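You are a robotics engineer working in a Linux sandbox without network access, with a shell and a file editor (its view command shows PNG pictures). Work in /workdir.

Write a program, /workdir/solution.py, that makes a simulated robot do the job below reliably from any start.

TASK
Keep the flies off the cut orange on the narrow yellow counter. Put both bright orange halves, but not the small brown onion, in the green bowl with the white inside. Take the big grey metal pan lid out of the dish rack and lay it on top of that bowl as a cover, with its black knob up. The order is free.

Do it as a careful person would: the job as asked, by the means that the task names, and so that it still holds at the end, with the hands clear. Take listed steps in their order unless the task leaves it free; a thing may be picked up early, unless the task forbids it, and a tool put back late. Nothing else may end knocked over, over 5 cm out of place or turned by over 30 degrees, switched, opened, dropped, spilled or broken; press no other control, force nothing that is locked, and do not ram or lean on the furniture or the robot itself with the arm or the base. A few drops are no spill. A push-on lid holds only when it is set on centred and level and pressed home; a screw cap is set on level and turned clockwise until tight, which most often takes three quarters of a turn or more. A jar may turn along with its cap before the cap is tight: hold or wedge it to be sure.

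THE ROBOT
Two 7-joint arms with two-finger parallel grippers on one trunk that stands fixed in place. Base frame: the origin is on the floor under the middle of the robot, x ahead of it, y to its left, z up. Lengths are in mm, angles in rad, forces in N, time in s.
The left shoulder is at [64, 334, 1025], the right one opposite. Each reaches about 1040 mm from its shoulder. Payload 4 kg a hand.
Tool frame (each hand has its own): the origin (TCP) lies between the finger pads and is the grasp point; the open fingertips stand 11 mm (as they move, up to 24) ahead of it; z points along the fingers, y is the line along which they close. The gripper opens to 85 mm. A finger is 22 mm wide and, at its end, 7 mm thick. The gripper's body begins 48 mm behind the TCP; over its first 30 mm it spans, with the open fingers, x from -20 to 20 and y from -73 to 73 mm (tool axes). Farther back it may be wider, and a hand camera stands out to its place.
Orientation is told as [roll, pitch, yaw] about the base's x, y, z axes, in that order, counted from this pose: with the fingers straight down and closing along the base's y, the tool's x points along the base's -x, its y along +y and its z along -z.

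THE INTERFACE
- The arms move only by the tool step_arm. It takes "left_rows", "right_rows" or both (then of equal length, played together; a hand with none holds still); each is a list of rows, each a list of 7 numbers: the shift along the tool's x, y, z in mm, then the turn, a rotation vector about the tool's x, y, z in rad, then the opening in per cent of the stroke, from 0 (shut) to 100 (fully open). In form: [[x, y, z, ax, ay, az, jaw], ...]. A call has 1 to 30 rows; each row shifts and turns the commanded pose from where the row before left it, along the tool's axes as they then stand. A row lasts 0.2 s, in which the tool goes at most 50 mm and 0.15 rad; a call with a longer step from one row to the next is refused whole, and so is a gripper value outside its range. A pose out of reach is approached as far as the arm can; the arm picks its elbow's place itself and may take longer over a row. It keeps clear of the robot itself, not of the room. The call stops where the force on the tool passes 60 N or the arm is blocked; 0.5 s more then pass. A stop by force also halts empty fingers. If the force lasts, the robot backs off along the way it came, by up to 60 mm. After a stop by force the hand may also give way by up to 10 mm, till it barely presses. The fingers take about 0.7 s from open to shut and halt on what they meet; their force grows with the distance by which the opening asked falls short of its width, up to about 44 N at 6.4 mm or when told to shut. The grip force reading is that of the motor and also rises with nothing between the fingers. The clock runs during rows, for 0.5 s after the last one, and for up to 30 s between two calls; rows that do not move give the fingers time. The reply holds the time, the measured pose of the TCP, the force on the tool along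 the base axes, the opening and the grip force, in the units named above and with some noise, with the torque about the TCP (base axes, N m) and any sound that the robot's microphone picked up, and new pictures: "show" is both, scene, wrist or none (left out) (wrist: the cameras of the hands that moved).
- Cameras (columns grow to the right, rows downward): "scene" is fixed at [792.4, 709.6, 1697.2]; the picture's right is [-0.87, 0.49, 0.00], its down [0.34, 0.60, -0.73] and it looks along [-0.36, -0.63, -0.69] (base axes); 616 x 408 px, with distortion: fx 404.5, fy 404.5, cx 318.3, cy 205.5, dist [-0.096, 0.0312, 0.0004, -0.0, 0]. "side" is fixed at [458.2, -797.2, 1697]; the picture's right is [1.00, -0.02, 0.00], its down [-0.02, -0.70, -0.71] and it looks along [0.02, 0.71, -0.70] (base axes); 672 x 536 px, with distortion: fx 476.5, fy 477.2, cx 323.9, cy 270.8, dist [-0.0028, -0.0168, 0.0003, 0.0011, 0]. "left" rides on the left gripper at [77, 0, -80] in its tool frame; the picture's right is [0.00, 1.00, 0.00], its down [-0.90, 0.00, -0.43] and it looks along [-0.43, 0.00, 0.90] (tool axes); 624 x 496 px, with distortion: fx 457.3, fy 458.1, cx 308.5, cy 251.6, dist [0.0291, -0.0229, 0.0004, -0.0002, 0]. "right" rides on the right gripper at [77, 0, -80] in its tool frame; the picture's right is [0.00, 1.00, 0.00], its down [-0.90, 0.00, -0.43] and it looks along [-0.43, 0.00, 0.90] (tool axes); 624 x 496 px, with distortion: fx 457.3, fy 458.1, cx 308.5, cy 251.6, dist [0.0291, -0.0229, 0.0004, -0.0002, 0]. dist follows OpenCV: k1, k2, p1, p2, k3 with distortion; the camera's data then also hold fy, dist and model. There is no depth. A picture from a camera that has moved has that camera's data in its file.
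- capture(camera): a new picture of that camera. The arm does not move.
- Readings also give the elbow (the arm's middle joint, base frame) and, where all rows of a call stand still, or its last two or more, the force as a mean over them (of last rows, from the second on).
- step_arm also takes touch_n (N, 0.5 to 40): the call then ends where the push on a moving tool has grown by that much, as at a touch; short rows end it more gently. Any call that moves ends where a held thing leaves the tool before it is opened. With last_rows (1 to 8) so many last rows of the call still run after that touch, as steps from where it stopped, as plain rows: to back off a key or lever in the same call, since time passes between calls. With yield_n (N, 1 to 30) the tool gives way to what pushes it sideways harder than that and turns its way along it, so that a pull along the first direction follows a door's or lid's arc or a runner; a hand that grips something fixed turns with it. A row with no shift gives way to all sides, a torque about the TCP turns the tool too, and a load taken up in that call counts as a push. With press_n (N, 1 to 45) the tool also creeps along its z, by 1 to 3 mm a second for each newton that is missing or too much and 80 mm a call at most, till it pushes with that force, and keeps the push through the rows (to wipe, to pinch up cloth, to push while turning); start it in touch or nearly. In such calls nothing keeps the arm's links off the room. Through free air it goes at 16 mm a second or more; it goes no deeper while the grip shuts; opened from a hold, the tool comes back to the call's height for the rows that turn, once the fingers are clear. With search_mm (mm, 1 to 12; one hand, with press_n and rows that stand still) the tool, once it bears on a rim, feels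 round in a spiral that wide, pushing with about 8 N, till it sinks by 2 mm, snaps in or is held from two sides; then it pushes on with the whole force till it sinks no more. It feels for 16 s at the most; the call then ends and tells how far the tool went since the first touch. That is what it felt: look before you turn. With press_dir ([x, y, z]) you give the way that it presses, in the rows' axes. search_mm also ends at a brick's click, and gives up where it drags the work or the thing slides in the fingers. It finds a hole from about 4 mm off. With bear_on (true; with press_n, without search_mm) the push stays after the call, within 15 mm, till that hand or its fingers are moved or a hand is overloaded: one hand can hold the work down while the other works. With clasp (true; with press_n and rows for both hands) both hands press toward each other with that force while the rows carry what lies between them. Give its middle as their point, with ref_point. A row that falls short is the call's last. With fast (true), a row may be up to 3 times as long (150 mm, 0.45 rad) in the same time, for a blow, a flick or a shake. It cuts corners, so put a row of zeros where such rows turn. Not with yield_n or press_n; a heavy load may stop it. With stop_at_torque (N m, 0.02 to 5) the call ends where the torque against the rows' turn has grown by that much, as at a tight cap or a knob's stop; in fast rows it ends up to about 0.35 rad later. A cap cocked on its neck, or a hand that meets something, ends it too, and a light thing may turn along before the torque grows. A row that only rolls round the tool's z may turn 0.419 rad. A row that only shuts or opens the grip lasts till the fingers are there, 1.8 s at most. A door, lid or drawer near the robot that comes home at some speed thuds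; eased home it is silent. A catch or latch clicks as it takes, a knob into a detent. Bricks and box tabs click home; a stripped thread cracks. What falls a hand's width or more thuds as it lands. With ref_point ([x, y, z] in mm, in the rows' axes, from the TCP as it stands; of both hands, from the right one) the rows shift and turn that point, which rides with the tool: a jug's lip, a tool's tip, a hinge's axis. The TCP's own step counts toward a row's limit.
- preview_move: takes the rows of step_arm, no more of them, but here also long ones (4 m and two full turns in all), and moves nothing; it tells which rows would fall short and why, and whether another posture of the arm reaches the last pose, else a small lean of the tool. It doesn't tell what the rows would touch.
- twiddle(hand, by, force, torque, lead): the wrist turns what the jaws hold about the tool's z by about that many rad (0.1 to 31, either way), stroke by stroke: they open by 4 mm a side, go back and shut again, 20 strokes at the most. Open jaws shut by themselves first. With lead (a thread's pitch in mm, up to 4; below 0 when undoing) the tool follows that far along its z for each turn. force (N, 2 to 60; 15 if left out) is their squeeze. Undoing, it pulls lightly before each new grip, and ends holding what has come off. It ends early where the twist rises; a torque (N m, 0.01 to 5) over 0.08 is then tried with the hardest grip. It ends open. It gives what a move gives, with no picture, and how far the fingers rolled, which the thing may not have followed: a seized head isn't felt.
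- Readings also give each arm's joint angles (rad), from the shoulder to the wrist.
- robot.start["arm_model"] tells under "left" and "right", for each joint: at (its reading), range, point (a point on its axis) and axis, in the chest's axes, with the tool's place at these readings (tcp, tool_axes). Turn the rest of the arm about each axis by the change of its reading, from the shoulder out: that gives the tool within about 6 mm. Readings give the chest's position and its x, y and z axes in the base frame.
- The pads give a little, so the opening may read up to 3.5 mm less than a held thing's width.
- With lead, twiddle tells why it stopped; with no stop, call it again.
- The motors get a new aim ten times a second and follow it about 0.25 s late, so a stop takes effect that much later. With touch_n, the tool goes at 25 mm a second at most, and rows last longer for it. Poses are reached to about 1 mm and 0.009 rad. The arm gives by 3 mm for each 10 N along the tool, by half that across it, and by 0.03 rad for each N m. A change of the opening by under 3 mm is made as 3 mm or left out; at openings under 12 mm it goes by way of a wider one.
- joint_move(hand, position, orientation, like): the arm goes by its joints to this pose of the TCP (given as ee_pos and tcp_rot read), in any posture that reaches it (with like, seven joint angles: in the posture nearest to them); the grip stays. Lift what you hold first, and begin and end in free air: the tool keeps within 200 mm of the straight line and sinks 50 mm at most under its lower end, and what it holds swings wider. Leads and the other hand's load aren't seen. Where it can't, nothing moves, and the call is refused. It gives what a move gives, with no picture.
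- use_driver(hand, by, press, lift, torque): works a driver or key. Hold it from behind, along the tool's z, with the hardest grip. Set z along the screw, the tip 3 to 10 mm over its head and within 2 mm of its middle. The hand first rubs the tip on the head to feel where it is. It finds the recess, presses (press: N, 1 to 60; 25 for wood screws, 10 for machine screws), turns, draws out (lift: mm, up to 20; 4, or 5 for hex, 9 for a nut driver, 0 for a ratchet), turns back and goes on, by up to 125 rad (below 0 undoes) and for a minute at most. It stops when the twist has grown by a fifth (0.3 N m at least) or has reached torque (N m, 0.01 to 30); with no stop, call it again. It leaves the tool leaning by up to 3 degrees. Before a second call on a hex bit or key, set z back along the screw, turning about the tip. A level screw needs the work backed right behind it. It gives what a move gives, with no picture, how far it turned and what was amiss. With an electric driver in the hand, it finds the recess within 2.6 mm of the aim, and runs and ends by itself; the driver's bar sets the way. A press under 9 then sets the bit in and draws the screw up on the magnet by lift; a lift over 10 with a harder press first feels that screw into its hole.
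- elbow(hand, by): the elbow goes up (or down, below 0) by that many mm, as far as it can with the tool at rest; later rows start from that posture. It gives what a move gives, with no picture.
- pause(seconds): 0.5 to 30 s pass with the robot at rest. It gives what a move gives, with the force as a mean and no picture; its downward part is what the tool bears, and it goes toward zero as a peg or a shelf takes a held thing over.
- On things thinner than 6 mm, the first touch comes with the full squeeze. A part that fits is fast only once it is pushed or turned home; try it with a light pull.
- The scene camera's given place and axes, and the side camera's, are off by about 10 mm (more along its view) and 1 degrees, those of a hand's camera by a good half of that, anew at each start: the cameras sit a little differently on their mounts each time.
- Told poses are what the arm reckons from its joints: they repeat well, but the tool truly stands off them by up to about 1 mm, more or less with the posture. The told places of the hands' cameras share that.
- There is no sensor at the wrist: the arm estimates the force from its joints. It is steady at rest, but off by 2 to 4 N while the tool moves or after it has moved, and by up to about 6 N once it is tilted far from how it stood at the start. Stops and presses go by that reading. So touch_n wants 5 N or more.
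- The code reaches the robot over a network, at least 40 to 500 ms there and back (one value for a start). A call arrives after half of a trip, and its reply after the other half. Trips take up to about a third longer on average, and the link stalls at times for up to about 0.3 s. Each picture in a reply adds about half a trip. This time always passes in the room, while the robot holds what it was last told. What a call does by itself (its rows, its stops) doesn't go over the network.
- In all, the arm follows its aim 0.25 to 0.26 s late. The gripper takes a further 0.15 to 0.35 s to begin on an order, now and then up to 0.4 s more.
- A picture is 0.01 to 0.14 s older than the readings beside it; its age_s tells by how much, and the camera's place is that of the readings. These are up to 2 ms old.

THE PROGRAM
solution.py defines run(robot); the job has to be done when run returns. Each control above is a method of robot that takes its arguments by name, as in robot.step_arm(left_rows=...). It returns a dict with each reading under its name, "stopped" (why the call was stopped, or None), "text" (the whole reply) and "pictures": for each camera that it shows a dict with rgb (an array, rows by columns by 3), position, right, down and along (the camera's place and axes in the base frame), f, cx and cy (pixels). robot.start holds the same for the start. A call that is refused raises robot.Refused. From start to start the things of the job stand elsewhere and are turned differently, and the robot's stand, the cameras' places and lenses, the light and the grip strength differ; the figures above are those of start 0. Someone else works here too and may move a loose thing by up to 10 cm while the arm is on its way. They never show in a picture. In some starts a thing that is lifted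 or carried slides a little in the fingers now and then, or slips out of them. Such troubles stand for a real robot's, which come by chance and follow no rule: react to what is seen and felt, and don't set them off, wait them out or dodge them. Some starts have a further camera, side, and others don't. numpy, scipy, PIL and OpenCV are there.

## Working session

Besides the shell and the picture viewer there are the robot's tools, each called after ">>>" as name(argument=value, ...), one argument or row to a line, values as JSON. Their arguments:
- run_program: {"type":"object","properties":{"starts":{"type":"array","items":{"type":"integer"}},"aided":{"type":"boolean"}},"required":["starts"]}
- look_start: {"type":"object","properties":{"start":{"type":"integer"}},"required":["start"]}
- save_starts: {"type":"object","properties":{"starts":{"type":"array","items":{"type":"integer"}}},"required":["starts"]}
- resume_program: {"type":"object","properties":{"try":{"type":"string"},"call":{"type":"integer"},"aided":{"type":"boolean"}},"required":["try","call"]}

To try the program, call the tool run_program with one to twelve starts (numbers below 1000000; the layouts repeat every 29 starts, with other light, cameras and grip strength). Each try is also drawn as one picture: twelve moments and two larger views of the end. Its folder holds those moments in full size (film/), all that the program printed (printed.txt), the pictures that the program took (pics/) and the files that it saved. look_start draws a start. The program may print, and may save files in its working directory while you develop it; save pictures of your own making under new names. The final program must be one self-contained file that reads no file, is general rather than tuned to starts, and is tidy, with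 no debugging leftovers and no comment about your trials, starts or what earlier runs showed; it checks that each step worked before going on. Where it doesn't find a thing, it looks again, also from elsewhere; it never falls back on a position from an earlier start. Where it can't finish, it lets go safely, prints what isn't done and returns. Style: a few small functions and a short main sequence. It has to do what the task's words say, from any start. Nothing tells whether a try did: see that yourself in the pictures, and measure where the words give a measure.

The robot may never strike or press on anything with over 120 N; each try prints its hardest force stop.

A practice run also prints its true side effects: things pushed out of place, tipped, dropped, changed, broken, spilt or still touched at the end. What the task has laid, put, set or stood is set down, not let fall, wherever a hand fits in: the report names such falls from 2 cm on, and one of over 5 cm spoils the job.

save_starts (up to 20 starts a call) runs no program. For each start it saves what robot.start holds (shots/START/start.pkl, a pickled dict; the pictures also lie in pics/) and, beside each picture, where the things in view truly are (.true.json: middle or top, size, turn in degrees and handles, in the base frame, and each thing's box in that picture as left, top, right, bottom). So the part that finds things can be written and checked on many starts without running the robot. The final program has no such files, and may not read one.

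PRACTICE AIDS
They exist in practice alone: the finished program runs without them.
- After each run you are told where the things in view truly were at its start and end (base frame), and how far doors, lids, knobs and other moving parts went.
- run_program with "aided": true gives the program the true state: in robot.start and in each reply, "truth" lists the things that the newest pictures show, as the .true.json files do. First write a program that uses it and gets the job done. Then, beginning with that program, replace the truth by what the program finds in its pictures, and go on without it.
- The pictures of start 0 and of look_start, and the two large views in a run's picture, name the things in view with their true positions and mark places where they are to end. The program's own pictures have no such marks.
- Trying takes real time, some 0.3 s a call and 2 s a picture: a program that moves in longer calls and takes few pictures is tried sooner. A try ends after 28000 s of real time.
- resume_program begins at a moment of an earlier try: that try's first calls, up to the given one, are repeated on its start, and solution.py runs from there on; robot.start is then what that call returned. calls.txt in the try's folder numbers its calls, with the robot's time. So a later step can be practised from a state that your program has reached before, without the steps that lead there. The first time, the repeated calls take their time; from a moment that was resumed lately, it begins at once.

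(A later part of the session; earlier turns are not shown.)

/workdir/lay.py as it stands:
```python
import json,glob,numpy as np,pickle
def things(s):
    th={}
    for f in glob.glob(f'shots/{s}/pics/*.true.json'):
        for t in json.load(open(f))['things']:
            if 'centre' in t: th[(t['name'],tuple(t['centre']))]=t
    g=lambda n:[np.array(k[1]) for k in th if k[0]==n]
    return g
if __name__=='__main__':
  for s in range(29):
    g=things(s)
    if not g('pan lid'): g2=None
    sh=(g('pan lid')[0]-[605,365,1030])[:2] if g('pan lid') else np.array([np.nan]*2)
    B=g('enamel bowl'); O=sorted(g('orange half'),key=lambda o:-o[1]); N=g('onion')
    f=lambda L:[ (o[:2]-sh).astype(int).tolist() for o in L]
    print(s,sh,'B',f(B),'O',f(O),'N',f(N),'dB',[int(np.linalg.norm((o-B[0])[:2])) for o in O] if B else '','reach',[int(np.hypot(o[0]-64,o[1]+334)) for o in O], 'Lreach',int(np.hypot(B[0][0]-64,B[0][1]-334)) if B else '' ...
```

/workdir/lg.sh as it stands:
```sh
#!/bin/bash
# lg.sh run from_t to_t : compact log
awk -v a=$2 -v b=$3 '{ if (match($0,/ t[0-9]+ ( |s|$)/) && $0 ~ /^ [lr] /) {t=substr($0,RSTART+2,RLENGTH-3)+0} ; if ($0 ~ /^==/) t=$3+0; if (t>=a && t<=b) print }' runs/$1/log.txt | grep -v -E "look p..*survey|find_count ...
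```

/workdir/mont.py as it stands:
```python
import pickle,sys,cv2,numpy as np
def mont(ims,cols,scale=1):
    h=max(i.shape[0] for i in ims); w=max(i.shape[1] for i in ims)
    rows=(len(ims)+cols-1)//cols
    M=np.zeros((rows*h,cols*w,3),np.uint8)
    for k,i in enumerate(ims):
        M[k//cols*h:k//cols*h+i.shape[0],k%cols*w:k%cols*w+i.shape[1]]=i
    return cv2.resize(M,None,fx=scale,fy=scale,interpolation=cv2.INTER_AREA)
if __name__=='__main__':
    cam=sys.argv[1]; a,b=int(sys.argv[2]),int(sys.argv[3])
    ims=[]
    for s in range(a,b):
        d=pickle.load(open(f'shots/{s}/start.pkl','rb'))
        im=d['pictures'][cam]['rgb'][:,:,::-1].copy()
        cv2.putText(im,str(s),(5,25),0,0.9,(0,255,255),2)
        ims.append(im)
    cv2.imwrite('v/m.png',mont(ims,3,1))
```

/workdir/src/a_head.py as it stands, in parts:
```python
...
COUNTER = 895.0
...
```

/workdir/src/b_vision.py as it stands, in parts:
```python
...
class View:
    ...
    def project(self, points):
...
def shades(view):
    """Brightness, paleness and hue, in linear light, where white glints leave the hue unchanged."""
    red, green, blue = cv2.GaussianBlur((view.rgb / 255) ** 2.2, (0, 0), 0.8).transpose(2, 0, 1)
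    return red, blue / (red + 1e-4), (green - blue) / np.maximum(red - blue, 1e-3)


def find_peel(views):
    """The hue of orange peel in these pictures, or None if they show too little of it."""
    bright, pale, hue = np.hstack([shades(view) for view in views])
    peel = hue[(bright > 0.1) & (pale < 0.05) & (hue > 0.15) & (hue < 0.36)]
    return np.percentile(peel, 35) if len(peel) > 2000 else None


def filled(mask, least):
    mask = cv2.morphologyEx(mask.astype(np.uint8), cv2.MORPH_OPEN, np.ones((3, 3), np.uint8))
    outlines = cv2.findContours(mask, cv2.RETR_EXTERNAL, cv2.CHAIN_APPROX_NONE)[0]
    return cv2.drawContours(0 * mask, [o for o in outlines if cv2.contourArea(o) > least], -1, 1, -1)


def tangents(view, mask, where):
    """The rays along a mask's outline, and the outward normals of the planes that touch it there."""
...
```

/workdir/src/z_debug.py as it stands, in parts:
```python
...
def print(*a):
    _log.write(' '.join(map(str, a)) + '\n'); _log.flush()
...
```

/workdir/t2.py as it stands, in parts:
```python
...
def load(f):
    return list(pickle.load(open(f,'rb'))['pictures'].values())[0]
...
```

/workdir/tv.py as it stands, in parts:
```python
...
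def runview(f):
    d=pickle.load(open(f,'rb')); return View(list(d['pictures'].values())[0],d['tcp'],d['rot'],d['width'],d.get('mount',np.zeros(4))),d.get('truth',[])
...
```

```bash
cd /workdir && awk '/== put_in_bowl/{c++} c>=1' runs/016_start28/log.txt | grep -v -E "find_counter|find_mount" | sed -E 's/, /,/g' | cut -c1-175 | head -60
```

```text
== put_in_bowl 81.1
   best_pose [ 597. -168.  936.] p0 y260 clear 23
 r 16  [596,-169,995] p-0 y-100 w85.2/85 g0.0 F[-1,0,-1] q[0.5,0.7,0.5,1.1,-0.3,1.4,1.3] t87 
     T enam [657,-68,925] t0 | oran [598,-170,914] t180 | oran [693,-550,914] t0 | pan  [655,465,1030] t105
   look p08_take
   find_fruit h [601,-169,914] t179 s1.18
 r 12t [600,-169,934] p-0 y-100 w85.2/85 g0.1 F[-2,0,-2] q[0.5,0.7,0.5,1.2,-0.3,1.3,1.3] t91 
 r  3  [600,-169,936] p-0 y-100 w68.0/64 g14.0 F[-2,1,0] q[0.5,0.7,0.5,1.2,-0.3,1.3,1.3] t93 
     T enam [657,-68,925] t0 | oran [600,-170,914] t179 | oran [693,-550,914] t0 | pan  [655,465,1030] t105
 r  5  [600,-170,1005] p0 y-100 w67.6/64 g14.1 F[-1,-1,-3] q[0.5,0.7,0.5,1.1,-0.3,1.5,1.3] t95 
     T enam [657,-68,925] t0 | oran [600,-171,983] t179 | oran [693,-550,914] t0 | pan  [655,465,1030] t105
   best_pose [649. -91. 945.] p0 y260 clear 28
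 r  4  [649,-90,1011] p-0 y-100 w67.6/64 g12.9 F[-2,0,-3] q[0.5,0.9,0.4,0.6,-0.3,1.7,1.1] t97 
     T enam [657,-68,925] t0 | oran [649,-91,989] t179 | oran [693,-550,914] t0 | pan  [655,465,1030] t105
   look p09_put_in_bowl
   find_bowl [661. -65.]
 r  3  [656,-90,976] p0 y-100 w67.6/64 g13.3 F[0,0,0] q[0.5,0.9,0.4,0.7,-0.3,1.6,1.2] t99 
     T enam [657,-68,925] t0 | oran [655,-90,954] t179 | oran [693,-550,914] t0 | pan  [655,465,1030] t105
 r  7t [656,-89,944] p-0 y-100 w67.6/64 g13.4 F[-1,0,-2] q[0.5,0.9,0.5,0.8,-0.4,1.5,1.2] t101 
     T enam [657,-68,925] t0 | oran [655,-90,922] t179 | oran [693,-550,914] t0 | pan  [655,465,1030] t105
 r  3  [656,-90,944] p-0 y-100 w76.8/77 g0.0 F[-1,0,-1] q[0.5,0.9,0.5,0.8,-0.4,1.5,1.2] t103 
     T enam [657,-68,925] t0 | oran [655,-90,921] t180 | oran [693,-550,914] t0 | pan  [655,465,1030] t105
 r  6  [656,-89,989] p-0 y-100 w76.8/77 g0.1 F[-1,-1,-2] q[0.5,0.9,0.5,0.7,-0.3,1.6,1.1] t105 
 r  4  [655,-90,1078] p0 y-100 w84.8/85 g0.0 F[-2,0,0] q[0.4,1.1,-0.5,0.0,0.5,2.1,1.0] t109 
 r 20  [655,-90,1078] p0 y-100 w84.8/85 g0.0 F[-2,0,0] q[0.4,1.1,-0.5,0.0,0.5,2.1,1.0] t110 
Trying again: the right hand fell short
== recover 110.5
 r  3  [655,-90,1078] p0 y-100 w84.8/85 g0.0 F[-2,0,0] q[0.4,1.1,-0.5,0.0,0.5,2.1,1.0] t112 
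 r  2  [655,-90,1084] p1 y-100 w84.8/85 g0.2 F[-2,0,-1] q[0.4,1.0,-0.5,0.0,0.5,2.1,1.0] t113 
 r 18  [505,-131,1170] p-0 y-0 w84.8/85 g0.0 F[1,-2,-1] q[-0.0,0.6,-1.1,0.9,0.6,1.9,2.4] t118 
   look p10_survey
 r  6  [511,-370,1170] p0 y-28 w84.8/85 g0.1 F[0,-1,-1] q[-0.6,0.5,-1.1,1.0,0.5,1.8,2.4] t121 
     T enam [657,-68,925] t0 | onio [613,-729,921] t0 | oran [655,-90,921] t180 | oran [693,-550,914] t0 | pan  [655,465,1030] t105
   look p11_survey
 r  6  [490,-600,1159] p-3 y-55 w84.8/85 g0.1 F[-2,0,-2] q[-1.0,0.6,-1.0,0.9,0.5,1.8,2.4] t123 
   look p12_survey
   find_bowl [655.1 -66. ]
   find_fruit h [660,-88,912] t180 s1.16 | h [694,-546,914] t0 s1.16 | o [611,-723,921] t0 s1.15
== turn_over 123.2
   best_pose [ 689. -548.  916.] p-42 y20 clear 21
 r 52  [652,-562,961] p-42 y21 w84.8/85 g0.1 F[-1,0,-2] q[-0.9,0.6,-0.3,1.6,-0.7,0.6,-1.7] t137 
   look p13_take
   find_fruit h [690,-550,914] t0 s1.08
 r 12t [685,-552,916] p-42 y20 w84.8/85 g0.1 F[0,0,-1] q[-0.8,0.7,-0.3,1.5,-0.7,0.6,-1.7] t140 
 r  3  [685,-552,917] p-42 y20 w66.4/64 g10.8 F[0,-1,1] q[-0.8,0.7,-0.3,1.5,-0.7,0.6,-1.7] t143 
     T enam [657,-68,925] t0 | onio [613,-729,921] t0 | oran [655,-90,921] t180 | oran [693,-549,914] t0 | pan  [655,465,1030] t105
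 r  3  [684,-552,917] p-42 y20 w65.7/61 g14.7 F[0,0,2] q[-0.8,0.7,-0.3,1.5,-0.7,0.6,-1.7] t144 
 r  5  [684,-552,986] p-42 y20 w65.3/61 g14.6 F[-1,-1,-2] q[-0.8,0.6,-0.3,1.4,-0.6,0.7,-1.8] t146 
     T enam [657,-68,925] t0 | onio [613,-729,921] t0 | oran [655,-90,921] t180 | oran [693,-549,983] t0 | pan  [655,465,1030] t105
   best_pose [ 617. -505.  933.] p65 y90 clear 59
 r 27  [618,-504,957] p65 y89 w65.3/61 g15.1 F[-3,2,-6] q[0.4,0.9,0.3,1.4,0.9,1.3,-2.2] t153 
     T enam [657,-68,925] t0 | onio [613,-729,921] t0 | oran [655,-90,921] t180 | oran [618,-510,950] t107 | pan  [655,465,1030] t105
 r  5t [617,-505,934] p65 y90 w65.3/61 g15.1 F[-3,0,-5] q[0.4,0.9,0.3,1.4,0.9,1.2,-2.2] t155 
     T enam [657,-68,925] t0 | onio [613,-729,921] t0 | oran [655,-90,921] t180 | oran [617,-511,926] t107 | pan  [655,465,1030] t105
 r  3  [617,-505,934] p65 y90 w85.2/85 g0.1 F[-3,0,-4] q[0.4,0.9,0.3,1.4,0.9,1.2,-2.2] t156 
     T enam [657,-68,925] t0 | onio [613,-729,921] t0 | oran [655,-90,921] t180 | oran [623,-474,915] t164 | pan  [655,465,1030] t105
 r  6  [617,-472,958] p65 y90 w85.2/85 g0.1 F[-3,0,-4] q[0.4,0.9,0.3,1.4,0.9,1.3,-2.2] t158 
 r  4  [617,-446,1031] p65 y90 w85.2/85 g0.1 F[-2,2,-6] q[0.4,0.8,0.3,1.3,0.9,1.5,-2.1] t160 
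 r 44  [490,-600,1160] p-4 y-55 w85.2/85 g0.0 F[-1,0,-2] q[-0.9,0.5,-0.8,0.9,0.4,1.8,2.5] t171 
   look p14_survey
```

```bash
cd /workdir && head -48 runs/016_start28/log.txt | grep -v -E "find_counter|find_mount" | sed -E 's/, /,/g; s/ \| pan  \[655,465,1030\] t105//' | cut -c1-150; ls runs/016_start28 | head -80 | tr '\n' ' '; cat runs/016_start28/printed.txt | tail -20
```

```text
 r  6  [505,-131,1171] p0 y-0 w85.2/85 g0.1 F[-1,-1,-4] q[0.3,0.5,-0.2,0.9,0.1,1.8,2.7] t22 
     T enam [587,-325,925] t0 | oran [550,-474,914] t1 | oran [693,-550,914] t0
   look p01_survey
 r  6  [512,-368,1171] p-0 y-28 w85.2/85 g0.0 F[-1,-1,-1] q[-0.1,0.4,-0.0,1.0,0.0,1.8,2.7] t26 
   look p02_survey
 r  6  [489,-601,1158] p-4 y-55 w85.2/85 g0.1 F[-1,-1,-1] q[-0.5,0.4,0.1,0.9,-0.0,1.7,2.8] t29 
     T enam [587,-325,925] t0 | onio [613,-729,921] t0 | oran [550,-474,914] t1 | oran [693,-550,914] t0
   look p03_survey
   find_bowl [ 586.1 -322.3]
   find_fruit h [549,-472,914] t0 s1.18 | h [695,-547,914] t0 s1.16 | o [607,-722,921] t0 s1.15
== turn_over 28.6
   best_pose [ 547. -477.  916.] p-42 y70 clear 53
 r 44  [534,-516,961] p-42 y70 w85.2/85 g0.1 F[-1,-1,-1] q[-0.4,0.8,0.7,1.4,-1.0,1.7,-0.7] t42 
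   look p04_take
   find_fruit h [548,-478,914] t0 s1.08
 r 12t [546,-484,917] p-42 y70 w85.2/85 g0.1 F[0,1,-1] q[-0.3,0.8,0.7,1.5,-1.1,1.6,-0.7] t45 
 r  3  [547,-484,917] p-42 y70 w66.4/64 g7.8 F[-2,2,-1] q[-0.3,0.8,0.7,1.5,-1.1,1.6,-0.7] t48 
     T enam [587,-325,925] t0 | onio [613,-729,921] t0 | oran [551,-474,914] t1 | oran [693,-550,914] t0
 r  3  [547,-484,917] p-42 y70 w65.3/61 g12.9 F[-1,1,-1] q[-0.3,0.8,0.7,1.5,-1.1,1.6,-0.7] t50 
     T enam [587,-325,925] t0 | onio [613,-729,921] t0 | oran [550,-474,914] t1 | oran [693,-550,914] t0
 r  5  [547,-483,988] p-42 y70 w65.3/61 g13.8 F[0,0,-2] q[-0.3,0.7,0.7,1.4,-1.0,1.7,-0.8] t51 
     T enam [587,-325,925] t0 | onio [613,-729,921] t0 | oran [551,-473,984] t1 | oran [693,-550,914] t0
   best_pose [ 625. -175.  934.] p65 y150 clear 22
 r 26  [625,-176,958] p65 y150 w64.7/61 g12.6 F[-2,-1,-3] q[1.5,1.1,1.3,1.9,-0.0,0.2,-1.3] t58 
     T enam [643,-74,936] t20 | oran [630,-178,952] t96 | oran [693,-550,914] t0
 r  5t [625,-175,936] p65 y150 w64.7/61 g12.9 F[-4,0,2] q[1.5,1.2,1.3,1.9,-0.0,0.2,-1.3] t60 
     T enam [641,-79,942] t41 | oran [630,-178,929] t97 | oran [693,-550,914] t0
 r  3  [625,-175,936] p65 y150 w85.2/85 g0.0 F[-3,0,-2] q[1.5,1.2,1.3,1.9,-0.0,0.2,-1.3] t62 
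     T enam [644,-70,941] t33 | oran [611,-176,919] t140 | oran [693,-550,914] t0
 r  6  [597,-159,958] p65 y150 w85.2/85 g0.6 F[-2,-2,-2] q[1.6,1.1,1.4,1.9,-0.0,0.3,-1.3] t64 
     T enam [659,-67,927] t3 | oran [598,-170,914] t180 | oran [693,-550,914] t0
 r  4  [574,-147,1031] p65 y150 w85.2/85 g0.0 F[-4,0,-4] q[1.7,1.0,1.5,1.9,0.0,0.4,-1.2] t65 
     T enam [657,-68,925] t0 | oran [598,-170,914] t180 | oran [693,-550,914] t0
 r 39  [506,-128,1171] p-0 y0 w85.2/85 g0.0 F[0,-1,-1] q[0.5,0.4,0.1,0.9,-0.0,1.8,2.7] t75 
   look p05_survey
 r  6  [510,-370,1170] p0 y-28 w85.2/85 g0.1 F[-2,-1,-2] q[0.1,0.3,0.3,1.0,-0.1,1.8,2.8] t78 
   look p06_survey
 r  6  [489,-600,1159] p-4 y-55 w85.2/85 g0.1 F[-1,-1,-1] q[-0.3,0.5,0.5,0.9,-0.2,1.7,2.9] t81 
     T enam [657,-68,925] t0 | onio [613,-729,921] t0 | oran [598,-170,914] t180 | oran [693,-550,914] t0
   look p07_survey
   find_bowl [654.6 -66.4]
   find_fruit h [595,-169,914] t174 s1.18 | h [694,-547,914] t0 s1.16 | o [607,-723,921] t0 s1.15
== put_in_bowl 81.1
   best_pose [ 597. -168.  936.] p0 y260 clear 23
 r 16  [596,-169,995] p-0 y-100 w85.2/85 g0.0 F[-1,0,-1] q[0.5,0.7,0.5,1.1,-0.3,1.4,1.3] t87 
calls.txt film film.png log.txt p01_survey.pkl p02_survey.pkl p03_survey.pkl p04_take.pkl p05_survey.pkl p06_survey.pkl p07_survey.pkl p08_take.pkl p09_put_in_bowl.pkl p10_survey.pkl p11_survey.pkl p12_survey.pkl p13_take.pkl p14_survey.pkl p15_survey.pkl p16_survey.pkl p17_take.pkl p18_survey.pkl p19_survey.pkl p20_survey.pkl p21_take.pkl p22_survey.pkl p23_survey.pkl p24_survey.pkl p25_take.pkl p26_survey.pkl p27_survey.pkl p28_take.pkl p29_put_in_bowl.pkl p30_survey.pkl p31_survey.pkl p32_survey.pkl p33_take_lid_left.pkl p34_take_lid_left.pkl p35_take_lid_left.pkl p36_take_lid_left.pkl p37_take_lid_left.pkl p38_lay_lid.pkl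 pics printed.txt solution.py 
```

```bash
cd /workdir && ls shots | tr '\n' ' '; python3 - <<'E'
import json,glob,numpy as np,os
rows=[]
for d in sorted(glob.glob('shots/*'),key=lambda p:int(os.path.basename(p))):
    s=int(os.path.basename(d))
    T={}
    for f in glob.glob(d+'/**/*.true.json',recursive=True):
        j=json.load(open(f))
        j=j if isinstance(j,list) else j.get('things',j)
        for t in j:
            if t['name'] in('enamel bowl','orange half','onion'):
                T[(t['name'],tuple(np.round(t['centre'])))]=t
    r=lambda c:int(np.hypot(c[0]-64,c[1]+334))
    print(s,' '.join(f"{k[0][:3]}({int(k[1][0])},{int(k[1][1])})r{r(k[1])}t{T[k].get('tilt')}" for k in sorted(T)))
E
grep -n "" runs/016_start28/calls.txt | sed -n 60,75p | cut -c1-220
```

```text
0 1 10 11 12 13 14 15 16 17 18 19 2 20 21 22 23 24 25 26 27 28 29 3 30 31 32 33 34 35 36 37 38 39 4 5 6 7 8 9 0 ena(564,-142)r535t0 ora(580,-461)r531t0 ora(600,-339)r536t0
1 ena(569,-256)r510t0 ora(513,-618)r531t0 ora(629,-582)r617t0
2 ena(587,-74)r584t0 oni(563,-636)r583t0 ora(617,-333)r553t0 ora(628,-521)r594t0
3 ena(547,-188)r504t0 ora(541,-424)r485t0 ora(544,-634)r566t0
4 ena(570,-93)r560t0 ora(513,-237)r459t0 ora(517,-384)r455t0
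5 ena(593,-257)r534t0 ora(494,-595)r503t1 ora(513,-463)r467t0
6 ena(563,26)r615t0 ora(529,-231)r476t0 ora(589,-416)r531t0
7 ena(579,-173)r539t0 ora(589,-806)r705t0 ora(668,-460)r617t0
8 ena(530,-145)r502t0 oni(563,-731)r637t0 ora(497,-522)r472t1 ora(626,-473)r578t0
9 ena(607,-86)r596t0 ora(589,-689)r633t0 ora(650,-290)r587t0
10 ena(564,-101)r551t0 ora(498,-281)r437t1 ora(559,-414)r501t0
11 ena(561,-105)r547t0 ora(583,-461)r534t0 ora(613,-278)r551t0
12 ena(542,-129)r520t0 ora(525,-426)r470t0 ora(584,-579)r574t0
13 ena(593,-183)r550t0 ora(598,-375)r535t0 ora(644,-516)r607t0
14 ena(622,-91)r608t0 oni(613,-609)r614t0 ora(595,-438)r541t0 ora(691,-384)r628t0
15 ena(630,-105)r610t0 oni(613,-510)r576t0 ora(592,-362)r528t0 ora(691,-450)r637t0
16 ena(610,-106)r591t0 ora(565,-501)r528t0 ora(630,-366)r566t0
17 ena(601,-240)r545t0 ora(548,-587)r546t1 ora(680,-494)r636t0
18 ena(538,-147)r509t0 ora(506,-619)r525t0 ora(524,-431)r470t0
19 ena(561,-105)r547t0 ora(565,-284)r503t0 ora(598,-415)r540t0
20 ena(587,-123)r563t0 ora(650,-452)r597t0 ora(682,-317)r618t0
21 ena(563,-45)r576t0 ora(510,-551)r495t0 ora(526,-392)r465t0
22 ena(536,-139)r510t0 ora(527,-690)r584t0 ora(631,-696)r672t0
23 ena(535,-214)r486t0 ora(503,-550)r489t0 ora(568,-350)r504t0
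24 ena(556,-116)r538t0 ora(506,-455)r458t0 ora(627,-583)r615t0
25 ena(557,-84)r552t0 ora(550,-255)r492t0 ora(596,-374)r533t0
26 ena(583,-356)r519t0 ora(534,-731)r615t0 ora(551,-536)r527t0
27 ena(558,-112)r541t0 oni(563,-550)r543t0 ora(506,-283)r444t0 ora(610,-414)r551t0
28 ena(587,-325)r523t0 ora(550,-474)r505t1 ora(693,-550)r665t0
29 ena(564,-142)r535t0 oni(563,-571)r552t0 ora(580,-461)r531t0 ora(600,-339)r536t0
30 ena(569,-256)r510t0 ora(513,-618)r531t0 ora(629,-582)r617t0
31 ena(587,-74)r584t0 oni(563,-636)r583t0 ora(617,-333)r553t0 ora(628,-521)r594t0
32 ena(547,-188)r504t0 ora(541,-424)r485t0 ora(544,-634)r566t0
33 ena(570,-93)r560t0 oni(563,-511)r529t0 ora(513,-237)r459t0 ora(517,-384)r455t0
34 ena(593,-257)r534t0 ora(494,-595)r503t1 ora(513,-463)r467t0
35 ena(563,26)r615t0 ora(529,-231)r476t0 ora(589,-416)r531t0
36 ena(579,-173)r539t0 ora(589,-806)r705t0 ora(668,-460)r617t0
37 ena(530,-145)r502t0 ora(497,-522)r472t1 ora(626,-473)r578t0
38 ena(607,-86)r596t0 ora(589,-689)r633t0 ora(650,-290)r587t0
39 ena(564,-101)r551t0 ora(498,-281)r437t1 ora(559,-414)r501t0
60:60 121.2 s preview_move
61:61 123.2 s step_arm
62:62 123.6 s capture
63:63 124.7 s preview_move
64:64 131.5 s step_arm
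65:65 136.6 s step_arm
66:66 136.9 s capture
67:67 140.3 s step_arm
68:68 142.7 s step_arm
69:69 144.5 s step_arm
70:70 146.2 s step_arm
71:71 146.7 s preview_move
72:72 152.9 s step_arm
73:73 154.6 s step_arm
74:74 156.4 s step_arm
75:75 158.5 s step_arm
```

```bash
cd /workdir && for s in 0 6 28; do echo S$s; grep "     T " runs/016_start$s/log.txt | sed -E 's/, /,/g; s/ \| pan .*//; s/onio \[[^]]*\] t0 \| //' | uniq | tail -12; done; cat tv.py tv3.py
```

```text
S0
     T enam [564,-142,925] t0 | oran [577,-159,921] t180 | oran [566,-303,915] t168
     T enam [564,-142,925] t0 | oran [577,-159,921] t180 | oran [566,-307,914] t179
     T enam [564,-142,925] t0 | oran [577,-159,921] t180 | oran [566,-307,914] t180
     T enam [564,-142,925] t0 | oran [577,-159,921] t180 | oran [567,-306,914] t177
     T enam [564,-142,925] t0 | oran [577,-159,921] t180 | oran [566,-307,982] t173
     T enam [564,-142,925] t0 | oran [541,-119,986] t174 | oran [577,-159,921] t180
     T enam [564,-142,925] t0 | oran [541,-120,986] t174 | oran [577,-159,921] t180
     T enam [564,-142,925] t0 | oran [545,-120,963] t173 | oran [577,-159,921] t180
     T enam [564,-142,925] t0 | oran [544,-120,933] t174 | oran [583,-163,925] t140
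     T enam [564,-142,925] t0 | oran [551,-123,921] t178 | oran [591,-173,930] t126
     T enam [564,-142,925] t0 | oran [550,-123,921] t178 | oran [591,-173,930] t126
     T enam [564,-142,925] t0 | oran [544,-116,935] t177 | oran [584,-168,923] t155
S6
     T enam [563,26,925] t0 | oran [576,12,922] t164 | oran [531,-260,914] t0
     T enam [563,26,925] t0 | oran [576,12,922] t164 | oran [532,-260,984] t0
     T enam [563,26,925] t0 | oran [576,12,922] t164 | oran [572,-248,955] t107
     T enam [563,26,925] t0 | oran [576,12,922] t164 | oran [573,-248,929] t107
     T enam [563,26,925] t0 | oran [576,12,922] t164 | oran [574,-274,914] t172
     T enam [563,26,925] t0 | oran [576,12,922] t164 | oran [573,-276,914] t180
     T enam [563,26,925] t0 | oran [576,12,922] t164 | oran [575,-275,914] t177
     T enam [563,26,925] t0 | oran [576,12,922] t164 | oran [574,-276,982] t173
     T enam [563,26,925] t0 | oran [537,34,985] t169 | oran [576,12,922] t164
     T enam [563,26,925] t0 | oran [533,32,962] t169 | oran [576,12,922] t164
     T enam [563,26,925] t0 | oran [534,33,931] t168 | oran [588,1,926] t140
     T enam [563,26,925] t0 | oran [534,33,928] t172 | oran [588,1,926] t139
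S28
     T enam [657,-68,925] t0 | oran [655,-90,921] t180 | oran [622,-474,982] t164
     T enam [657,-68,925] t0 | oran [655,-90,921] t180 | oran [616,-454,942] t123
     T enam [657,-68,925] t0 | oran [655,-90,921] t180 | oran [615,-454,923] t125
     T enam [657,-68,925] t0 | oran [655,-90,921] t180 | oran [613,-431,915] t169
     T enam [657,-68,925] t0 | oran [655,-90,921] t180 | oran [615,-434,914] t180
     T enam [657,-68,925] t0 | oran [655,-90,921] t180 | oran [617,-432,914] t179
     T enam [657,-68,925] t0 | oran [655,-90,921] t180 | oran [616,-432,982] t179
     T enam [657,-68,925] t0 | oran [647,-36,985] t179 | oran [655,-90,921] t180
     T enam [657,-68,925] t0 | oran [649,-41,965] t179 | oran [655,-90,921] t180
     T enam [657,-68,925] t0 | oran [650,-42,933] t177 | oran [654,-101,925] t144
     T enam [657,-68,925] t0 | oran [653,-40,925] t174 | oran [654,-105,926] t138
     T enam [655,-67,928] t5 | oran [651,-40,927] t176 | oran [652,-104,929] t136
import pickle,sys,time,glob,os
DEBUG=int(os.environ.get('D',0))
exec(open('src/a_head.py').read()+open('src/b_vision.py').read())
from lay import things
def startview(s,h='right'):
    d=pickle.load(open(f'shots/{s}/start.pkl','rb')); r,p,y=np.degrees(d[h+'_tcp_rot'])
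    return View(d['pictures'][h],np.array(d[h+'_ee_pos']),turned(p,y,r),d[h+'_width'])
def runview(f):
    d=pickle.load(open(f,'rb')); return View(list(d['pictures'].values())[0],d['tcp'],d['rot'],d['width'],d.get('mount',np.zeros(4))),d.get('truth',[])
def cmp(fr,T):
    T=[t for t in T if t['name'] in('orange half','onion')]
    if not T: return f"{fr.kind[0]} {np.round(fr.centre)} t{tilt(fr):.0f}"
    t=min(T,key=lambda t:apart(t['centre'],fr.centre))
    c=fr.centre+(fr.axis*18.5 if fr.kind=='half' else 0)
    bad=(fr.kind=='onion')!=(t['name']=='onion') or abs(tilt(fr)-t['tilt'])>15
    return f"{'!!!' if bad else ''}{fr.kind[0]} t{tilt(fr):.0f}/{t['tilt']} {np.round(c-t['centre']).astype(int)} {fr.seen:.2f} |"
if __name__=='__main__':
  for s in range(40):
    g=things(s); v=startview(s); t0=time.time(); m=find_mount([v]); v=v.mounted(m)
    b=find_bowl([v]); B=g('enamel bowl'); sh=g('pan lid')[0][0]-605
    e=find_counter([v])
    T=[dict(name=n,centre=o,tilt=0) for n in('orange half','onion') for o in g(n)]
    print(s,'B',None if b is None else np.round((b-B[0])[:2],1),np.array(e)-sh,*[cmp(f,T) for f in find_fruit([v],Scene(B[0],[],460+sh,688+sh))])
from tv import *
from multiprocessing import Pool
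def job(d):
    fs=sorted(glob.glob(d+'/p*.pkl')); out=[]; n=0; seenkeys=set()
    m=[pickle.load(open(f,'rb'))['mount'] for f in fs[3:4]][0]
    sv=[runview(f)[0].mounted(m) for f in fs[:3]]; e=[*find_counter(sv),find_peel(sv)]
    for f in fs:
        if not f.endswith(('survey.pkl','take.pkl')): continue
        v,T=runview(f); v=v.mounted(m)
        key=(tuple(np.round(v.tcp/10)),str([(t['centre']) for t in T if t['name']=='orange half']))
        if key in seenkeys: continue
        seenkeys.add(key)
        Bt=[t['centre'] for t in T if t['name']=='enamel bowl']
        if Bt: B=at_height(Bt[0],RIM)
        elif 'B' not in dir(): B=np.array([0,0,RIM])
        F=find_fruit([v],Scene(B,[],*e))
        for t in T:
            if t['name'] not in('orange half','onion'): continue
            c=np.array(t['centre'],float); sc=v.focal[0]/np.linalg.norm(c-v.origin)
            ring=v.project(c)+[heading(a)[:2]*sc*40 for a in range(0,360,10)]
            vis=map_coordinates(v.free,ring.T[::-1],order=0).mean()
            if vis<0.85: continue
            n+=1
            cs=[fr.centre+(fr.axis*18.5 if fr.kind=='half' else 0) for fr in F]
            if not F or min(apart(x,c) for x in cs)>30: out.append(f"{f[5:-4]} MISSING {t['name']} {t['centre']} t{t['tilt']} vis{vis:.2f}"); continue
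            k=int(np.argmin([apart(x,c) for x in cs])); fr=F[k]
            if (fr.kind=='onion')!=(t['name']=='onion') or (fr.kind=='half' and (abs(tilt(fr)-t['tilt'])>15 or apart(cs[k],c)>7)):
                out.append(f"{f[5:-4]} {t['name'][:3]} {cmp(fr,[t])} inbowl={int(apart(c,B)<75)}")
    return n,out
if __name__=='__main__':
    ds=sum([sorted(glob.glob(f'runs/{a}*')) for a in sys.argv[1:]],[])
    with Pool(2) as p: R=p.map(job,ds)
    for n,out in R:
        for o in out: print(o)
    print(sum(len(o) for n,o in R),'bad of',sum(n for n,o in R))
```

```bash
cd /workdir && ls runs/016_start0/*.pkl | tail -9; cat mp.py; python3 - <<'E'
import pickle,glob
f=sorted(glob.glob('runs/016_start0/p*.pkl'))[-6]
for t in pickle.load(open(f,'rb'))['truth']:
    if t['name'] in('pan lid','enamel bowl','orange half'): print(t)
E
./lg.sh 016_start0 330 900 | tail -32
```

```text
runs/016_start0/p41_take_lid_left.pkl
runs/016_start0/p42_take_lid_left.pkl
runs/016_start0/p43_lay_lid.pkl
runs/016_start0/p44_lay_lid.pkl
runs/016_start0/p45_lay_lid_left.pkl
runs/016_start0/p46_lay_lid.pkl
runs/016_start0/p47_lay_lid_left.pkl
runs/016_start0/p48_lay_lid.pkl
runs/016_start0/p49_lay_lid.pkl
import sys,pickle,cv2
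from mont import mont
d=sys.argv[1]; cols=int(sys.argv[2]); sc=float(sys.argv[3])
ims=[]
for n in sys.argv[4:]:
    if n.endswith('.png') or n.endswith('.jpg'): im=cv2.imread(f'{d}/{n}')
    else: im=list(pickle.load(open(f'{d}/{n}.pkl','rb'))['pictures'].values())[0]['rgb'][:,:,::-1].copy()
    cv2.putText(im,n[-20:],(5,20),0,0.6,(0,255,255),2); ims.append(im)
cv2.imwrite('v/m.png',mont(ims,cols,sc))
{'name': 'orange half', 'centre': [591.0, -173.0, 930.0], 'size': [74.0, 74.0, 38.0], 'yaw': -33.0, 'tilt': 126, 'foot_top_z': [884.0, 975.0]}
{'name': 'enamel bowl', 'centre': [564.0, -142.0, 925.0], 'size': [150.0, 146.0, 61.0], 'yaw': 179.0, 'tilt': 0, 'foot_top_z': [895.0, 956.0]}
{'name': 'orange half', 'centre': [551.0, -123.0, 921.0], 'size': [74.0, 74.0, 38.0], 'yaw': 49.0, 'tilt': 178, 'foot_top_z': [901.0, 941.0]}
{'name': 'pan lid', 'centre': [569.0, -145.0, 1040.0], 'size': [250.0, 250.0, 45.0], 'yaw': 161.0, 'tilt': 32, 'foot_top_z': [954.0, 1126.0], 'handles': [[560.0, -142.0, 1055.0]]}
     T enam [564,-142,925] t0 | oran [551,-123,921] t178 | oran [591,-173,930] t126 | pan  [564,365,1174] t80
== lay_lid 364.1
 r 44  [488,-346,1114] p-22 y70 w84.8/85 g0.0 F[-1,0,-1] t375 
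     T enam [564,-142,925] t0 | oran [551,-123,921] t178 | oran [591,-173,930] t126 | pan  [564,365,1172] t73
 l 40  [518,216,1159] p60 y161 w27.6/0 g43.7 F[-4,1,-5] t385 
     T enam [564,-142,925] t0 | oran [551,-123,921] t178 | oran [591,-173,930] t126 | pan  [539,208,1135] t32
 l 15  [549,-139,1123] p60 y161 w27.6/0 g43.7 F[-2,0,-5] t393 
     T enam [564,-142,925] t0 | oran [551,-123,921] t178 | oran [591,-173,930] t126 | pan  [569,-146,1098] t32
   look p43_lay_lid
   find_bowl [ 566.2 -147.3]
 l  4  [549,-138,1064] p60 y161 w27.6/0 g43.8 F[-2,0,-5] t395 
     T enam [564,-142,925] t0 | oran [551,-123,921] t178 | oran [591,-173,930] t126 | pan  [569,-145,1040] t32
   look p44_lay_lid
   find_bowl None
 l  4  [550,-139,1028] p60 y161 w27.6/0 g44.1 F[-3,1,-4] t397 
     T enam [564,-142,925] t0 | oran [550,-123,921] t178 | oran [591,-173,930] t126 | pan  [566,-145,1002] t17
 l  7t [550,-139,1005] p60 y162 w27.6/0 g43.7 F[-4,-2,0] t400 row 7 the force on the tool changed by as much as was asked; the c
     T enam [564,-142,925] t0 | oran [544,-116,935] t177 | oran [584,-168,923] t155 | pan  [563,-144,978] t0
knob height 41.44158628414755
 l  3  [550,-139,1005] p60 y161 w52.4/52 g0.0 F[-2,-2,0] t402 
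     T enam [564,-142,925] t0 | oran [544,-116,935] t177 | oran [584,-168,923] t155 | pan  [562,-143,978] t0
 l  6  [521,-129,1033] p60 y161 w52.8/52 g0.1 F[-2,0,-2] t403 
 l  4  [496,-120,1108] p60 y162 w85.2/85 g0.1 F[-4,0,-1] t405 
   look p45_lay_lid_left
   look p46_lay_lid
 l  2  [474,-187,1107] p60 y162 w85.2/85 g0.0 F[-3,0,0] t407 
   look p47_lay_lid_left
 r  5  [597,-340,1006] p-42 y100 w84.8/85 g0.0 F[1,0,0] t409 
   look p48_lay_lid
 r 22  [410,-272,1007] p-42 y40 w84.8/85 g0.0 F[-1,1,0] t416 
   look p49_lay_lid
END 415.6
```

```bash
cd /workdir && python3 mp.py runs/016_start0 3 0.7 p43_lay_lid p44_lay_lid p46_lay_lid p45_lay_lid_left p48_lay_lid p49_lay_lid
```

```text
(no output)
```

View /workdir/v/m.png

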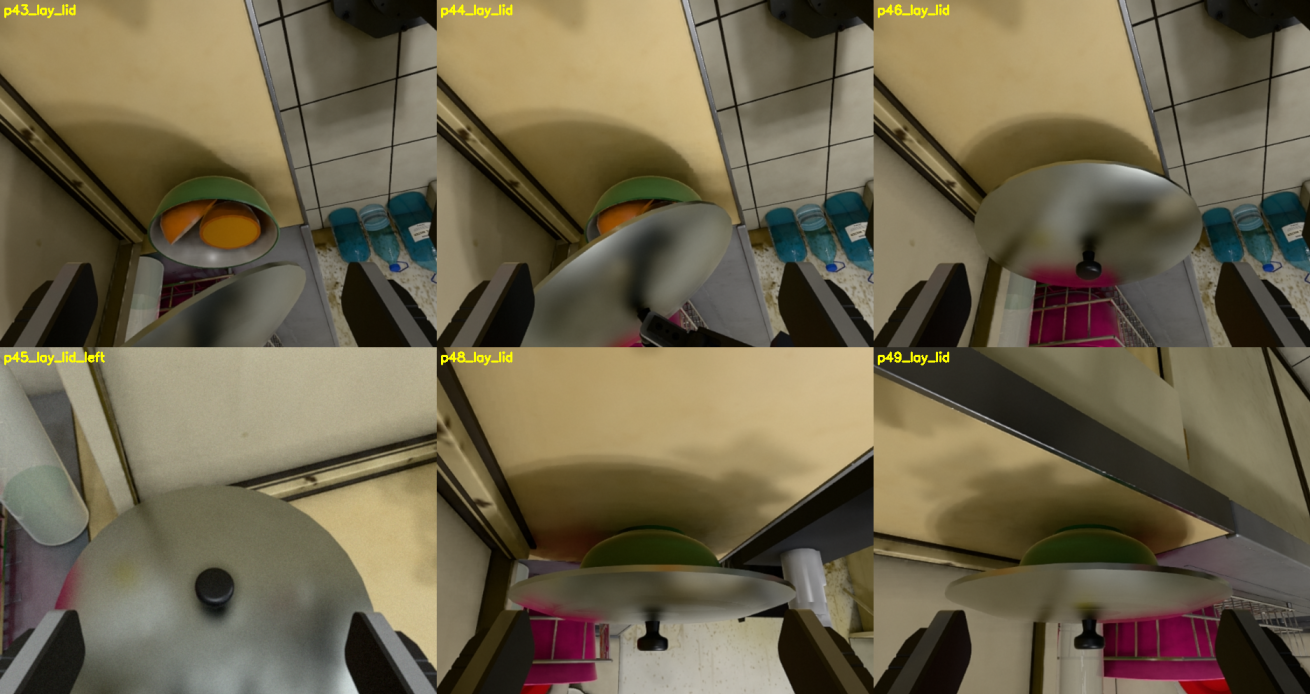

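```bash
cd /workdir && cat > t10.py <<'E'
from tv import *
from mont import mont
def gmask(view):
    red, green, blue = cv2.GaussianBlur(view.rgb, (0, 0), 1.0).transpose(2, 0, 1) + 5
    return filled(green > 1.06 * np.maximum(red, blue), 600)
ims=[];pts=[]
for n in ['p43_lay_lid','p44_lay_lid','p48_lay_lid','p49_lay_lid']:
    v,T=runview(f'runs/016_start0/{n}.pkl'); B=np.array([t['centre'] for t in T if t['name']=='enamel bowl'][0]); B[2]=COUNTER
    m=gmask(v); rays,nr=tangents(v,m,v.free)
    im=v.rgb[:,:,::-1].astype(np.uint8).copy()
    cv2.drawContours(im,cv2.findContours(m,cv2.RETR_EXTERNAL,cv2.CHAIN_APPROX_NONE)[0],-1,(0,0,255),1); ims.append(im)
    ok=nr[:,2]<0
    sup=-(nr[ok]@(B-v.origin)); ang=np.degrees(np.arcsin(nr[ok,2]))
    print(n,[(a,np.round(np.median(sup[(ang<a+4)&(ang>a-4)]),1)) for a in range(-8,-80,-8) if ((ang<a+4)&(ang>a-4)).sum()>3])
cv2.imwrite('v/m.png',mont(ims,2,0.8))
E
python3 t10.py
```

```text
p43_lay_lid [(-16, np.float64(53.6)), (-24, np.float64(46.6)), (-32, np.float64(39.9)), (-40, np.float64(31.8)), (-48, np.float64(27.4))]
p44_lay_lid [(-16, np.float64(57.1)), (-24, np.float64(48.7)), (-32, np.float64(42.5)), (-40, np.float64(33.4)), (-48, np.float64(27.7))]
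p48_lay_lid [(-24, np.float64(45.4)), (-32, np.float64(36.4)), (-40, np.float64(31.7)), (-48, np.float64(22.7)), (-56, np.float64(13.3)), (-64, np.float64(6.1)), (-72, np.float64(3.4))]
p49_lay_lid [(-8, np.float64(55.9)), (-16, np.float64(51.0)), (-24, np.float64(45.8)), (-32, np.float64(38.3)), (-40, np.float64(30.7)), (-48, np.float64(23.6)), (-56, np.float64(16.0)), (-64, np.float64(7.8)), (-72, np.float64(4.5))]
```

View /workdir/v/m.png

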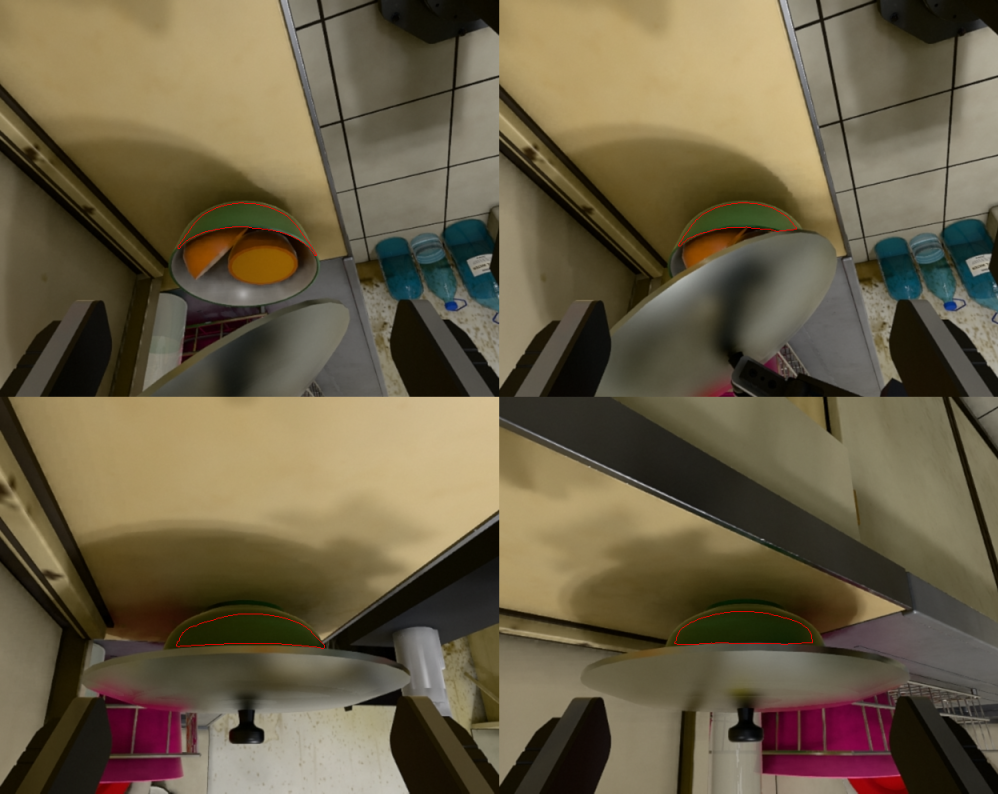

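```bash
cd /workdir && cat > t10.py <<'E'
from tv import *
from mont import mont
def gmask(view,peel):
    bright,pale,hue=shades(view)
    return filled((hue>3.4*peel)&(pale<0.55)&(bright>0.002), 600)
ims=[];pts=[]
peel=find_peel([runview(f'runs/016_start0/p0{k}_survey.pkl')[0] for k in (1,2,3)]); print(peel)
for n in ['p43_lay_lid','p44_lay_lid','p48_lay_lid','p49_lay_lid']:
    v,T=runview(f'runs/016_start0/{n}.pkl'); B=np.array([t['centre'] for t in T if t['name']=='enamel bowl'][0]); B[2]=COUNTER
    m=gmask(v,peel); rays,nr=tangents(v,m,v.free)
    im=v.rgb[:,:,::-1].astype(np.uint8).copy()
    cv2.drawContours(im,cv2.findContours(m,cv2.RETR_EXTERNAL,cv2.CHAIN_APPROX_NONE)[0],-1,(0,0,255),1); ims.append(im)
    ok=nr[:,2]<0
    sup=-(nr[ok]@(B-v.origin)); ang=np.degrees(np.arcsin(nr[ok,2]))
    print(n,[(a,float(np.round(np.median(sup[(ang<a+4)&(ang>a-4)]),1))) for a in range(-8,-80,-8) if ((ang<a+4)&(ang>a-4)).sum()>3])
    if n[1:3]=='48':
        b,p,h=shades(v); u=int(v.project(B)[0]); print([(r,round(float(h[r,u]/peel),1),round(float(p[r,u]),2)) for r in range(200,330,8)])
cv2.imwrite('v/m.png',mont(ims,2,0.8))
E
python3 t10.py
```

```text
0.24934721
p43_lay_lid [(-8, 65.9), (-16, 57.6), (-24, 51.2), (-32, 42.3), (-40, 35.4), (-48, 29.3)]
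p44_lay_lid [(-8, -26.3), (-16, 56.2), (-24, 29.7), (-32, 39.7), (-40, 34.2), (-48, 29.0), (-56, -79.8), (-64, -112.5), (-72, -133.3)]
p48_lay_lid [(-8, 66.6), (-16, 53.9), (-24, 47.0), (-32, 39.3), (-40, 34.1), (-48, 24.4), (-56, 16.1), (-64, 9.8), (-72, 6.0)]
[(200, 2.6, 0.15), (208, 2.6, 0.13), (216, 2.6, 0.11), (224, 2.7, 0.11), (232, 2.8, 0.07), (240, 2.8, 0.04), (248, 3.0, 0.02), (256, 17.9, 0.01), (264, 3.4, 0.03), (272, 5.2, 0.01), (280, 6.8, 0.01), (288, 6.5, 0.0), (296, 6.3, 0.0), (304, 6.5, 0.0), (312, 2.4, 0.13), (320, 2.6, 0.22), (328, 3.3, 0.41)]
p49_lay_lid [(-8, 1.7), (-16, 56.3), (-24, 44.1), (-32, 41.0), (-40, 32.3), (-48, 23.7), (-56, 17.2), (-64, 12.3), (-72, 11.7)]
```

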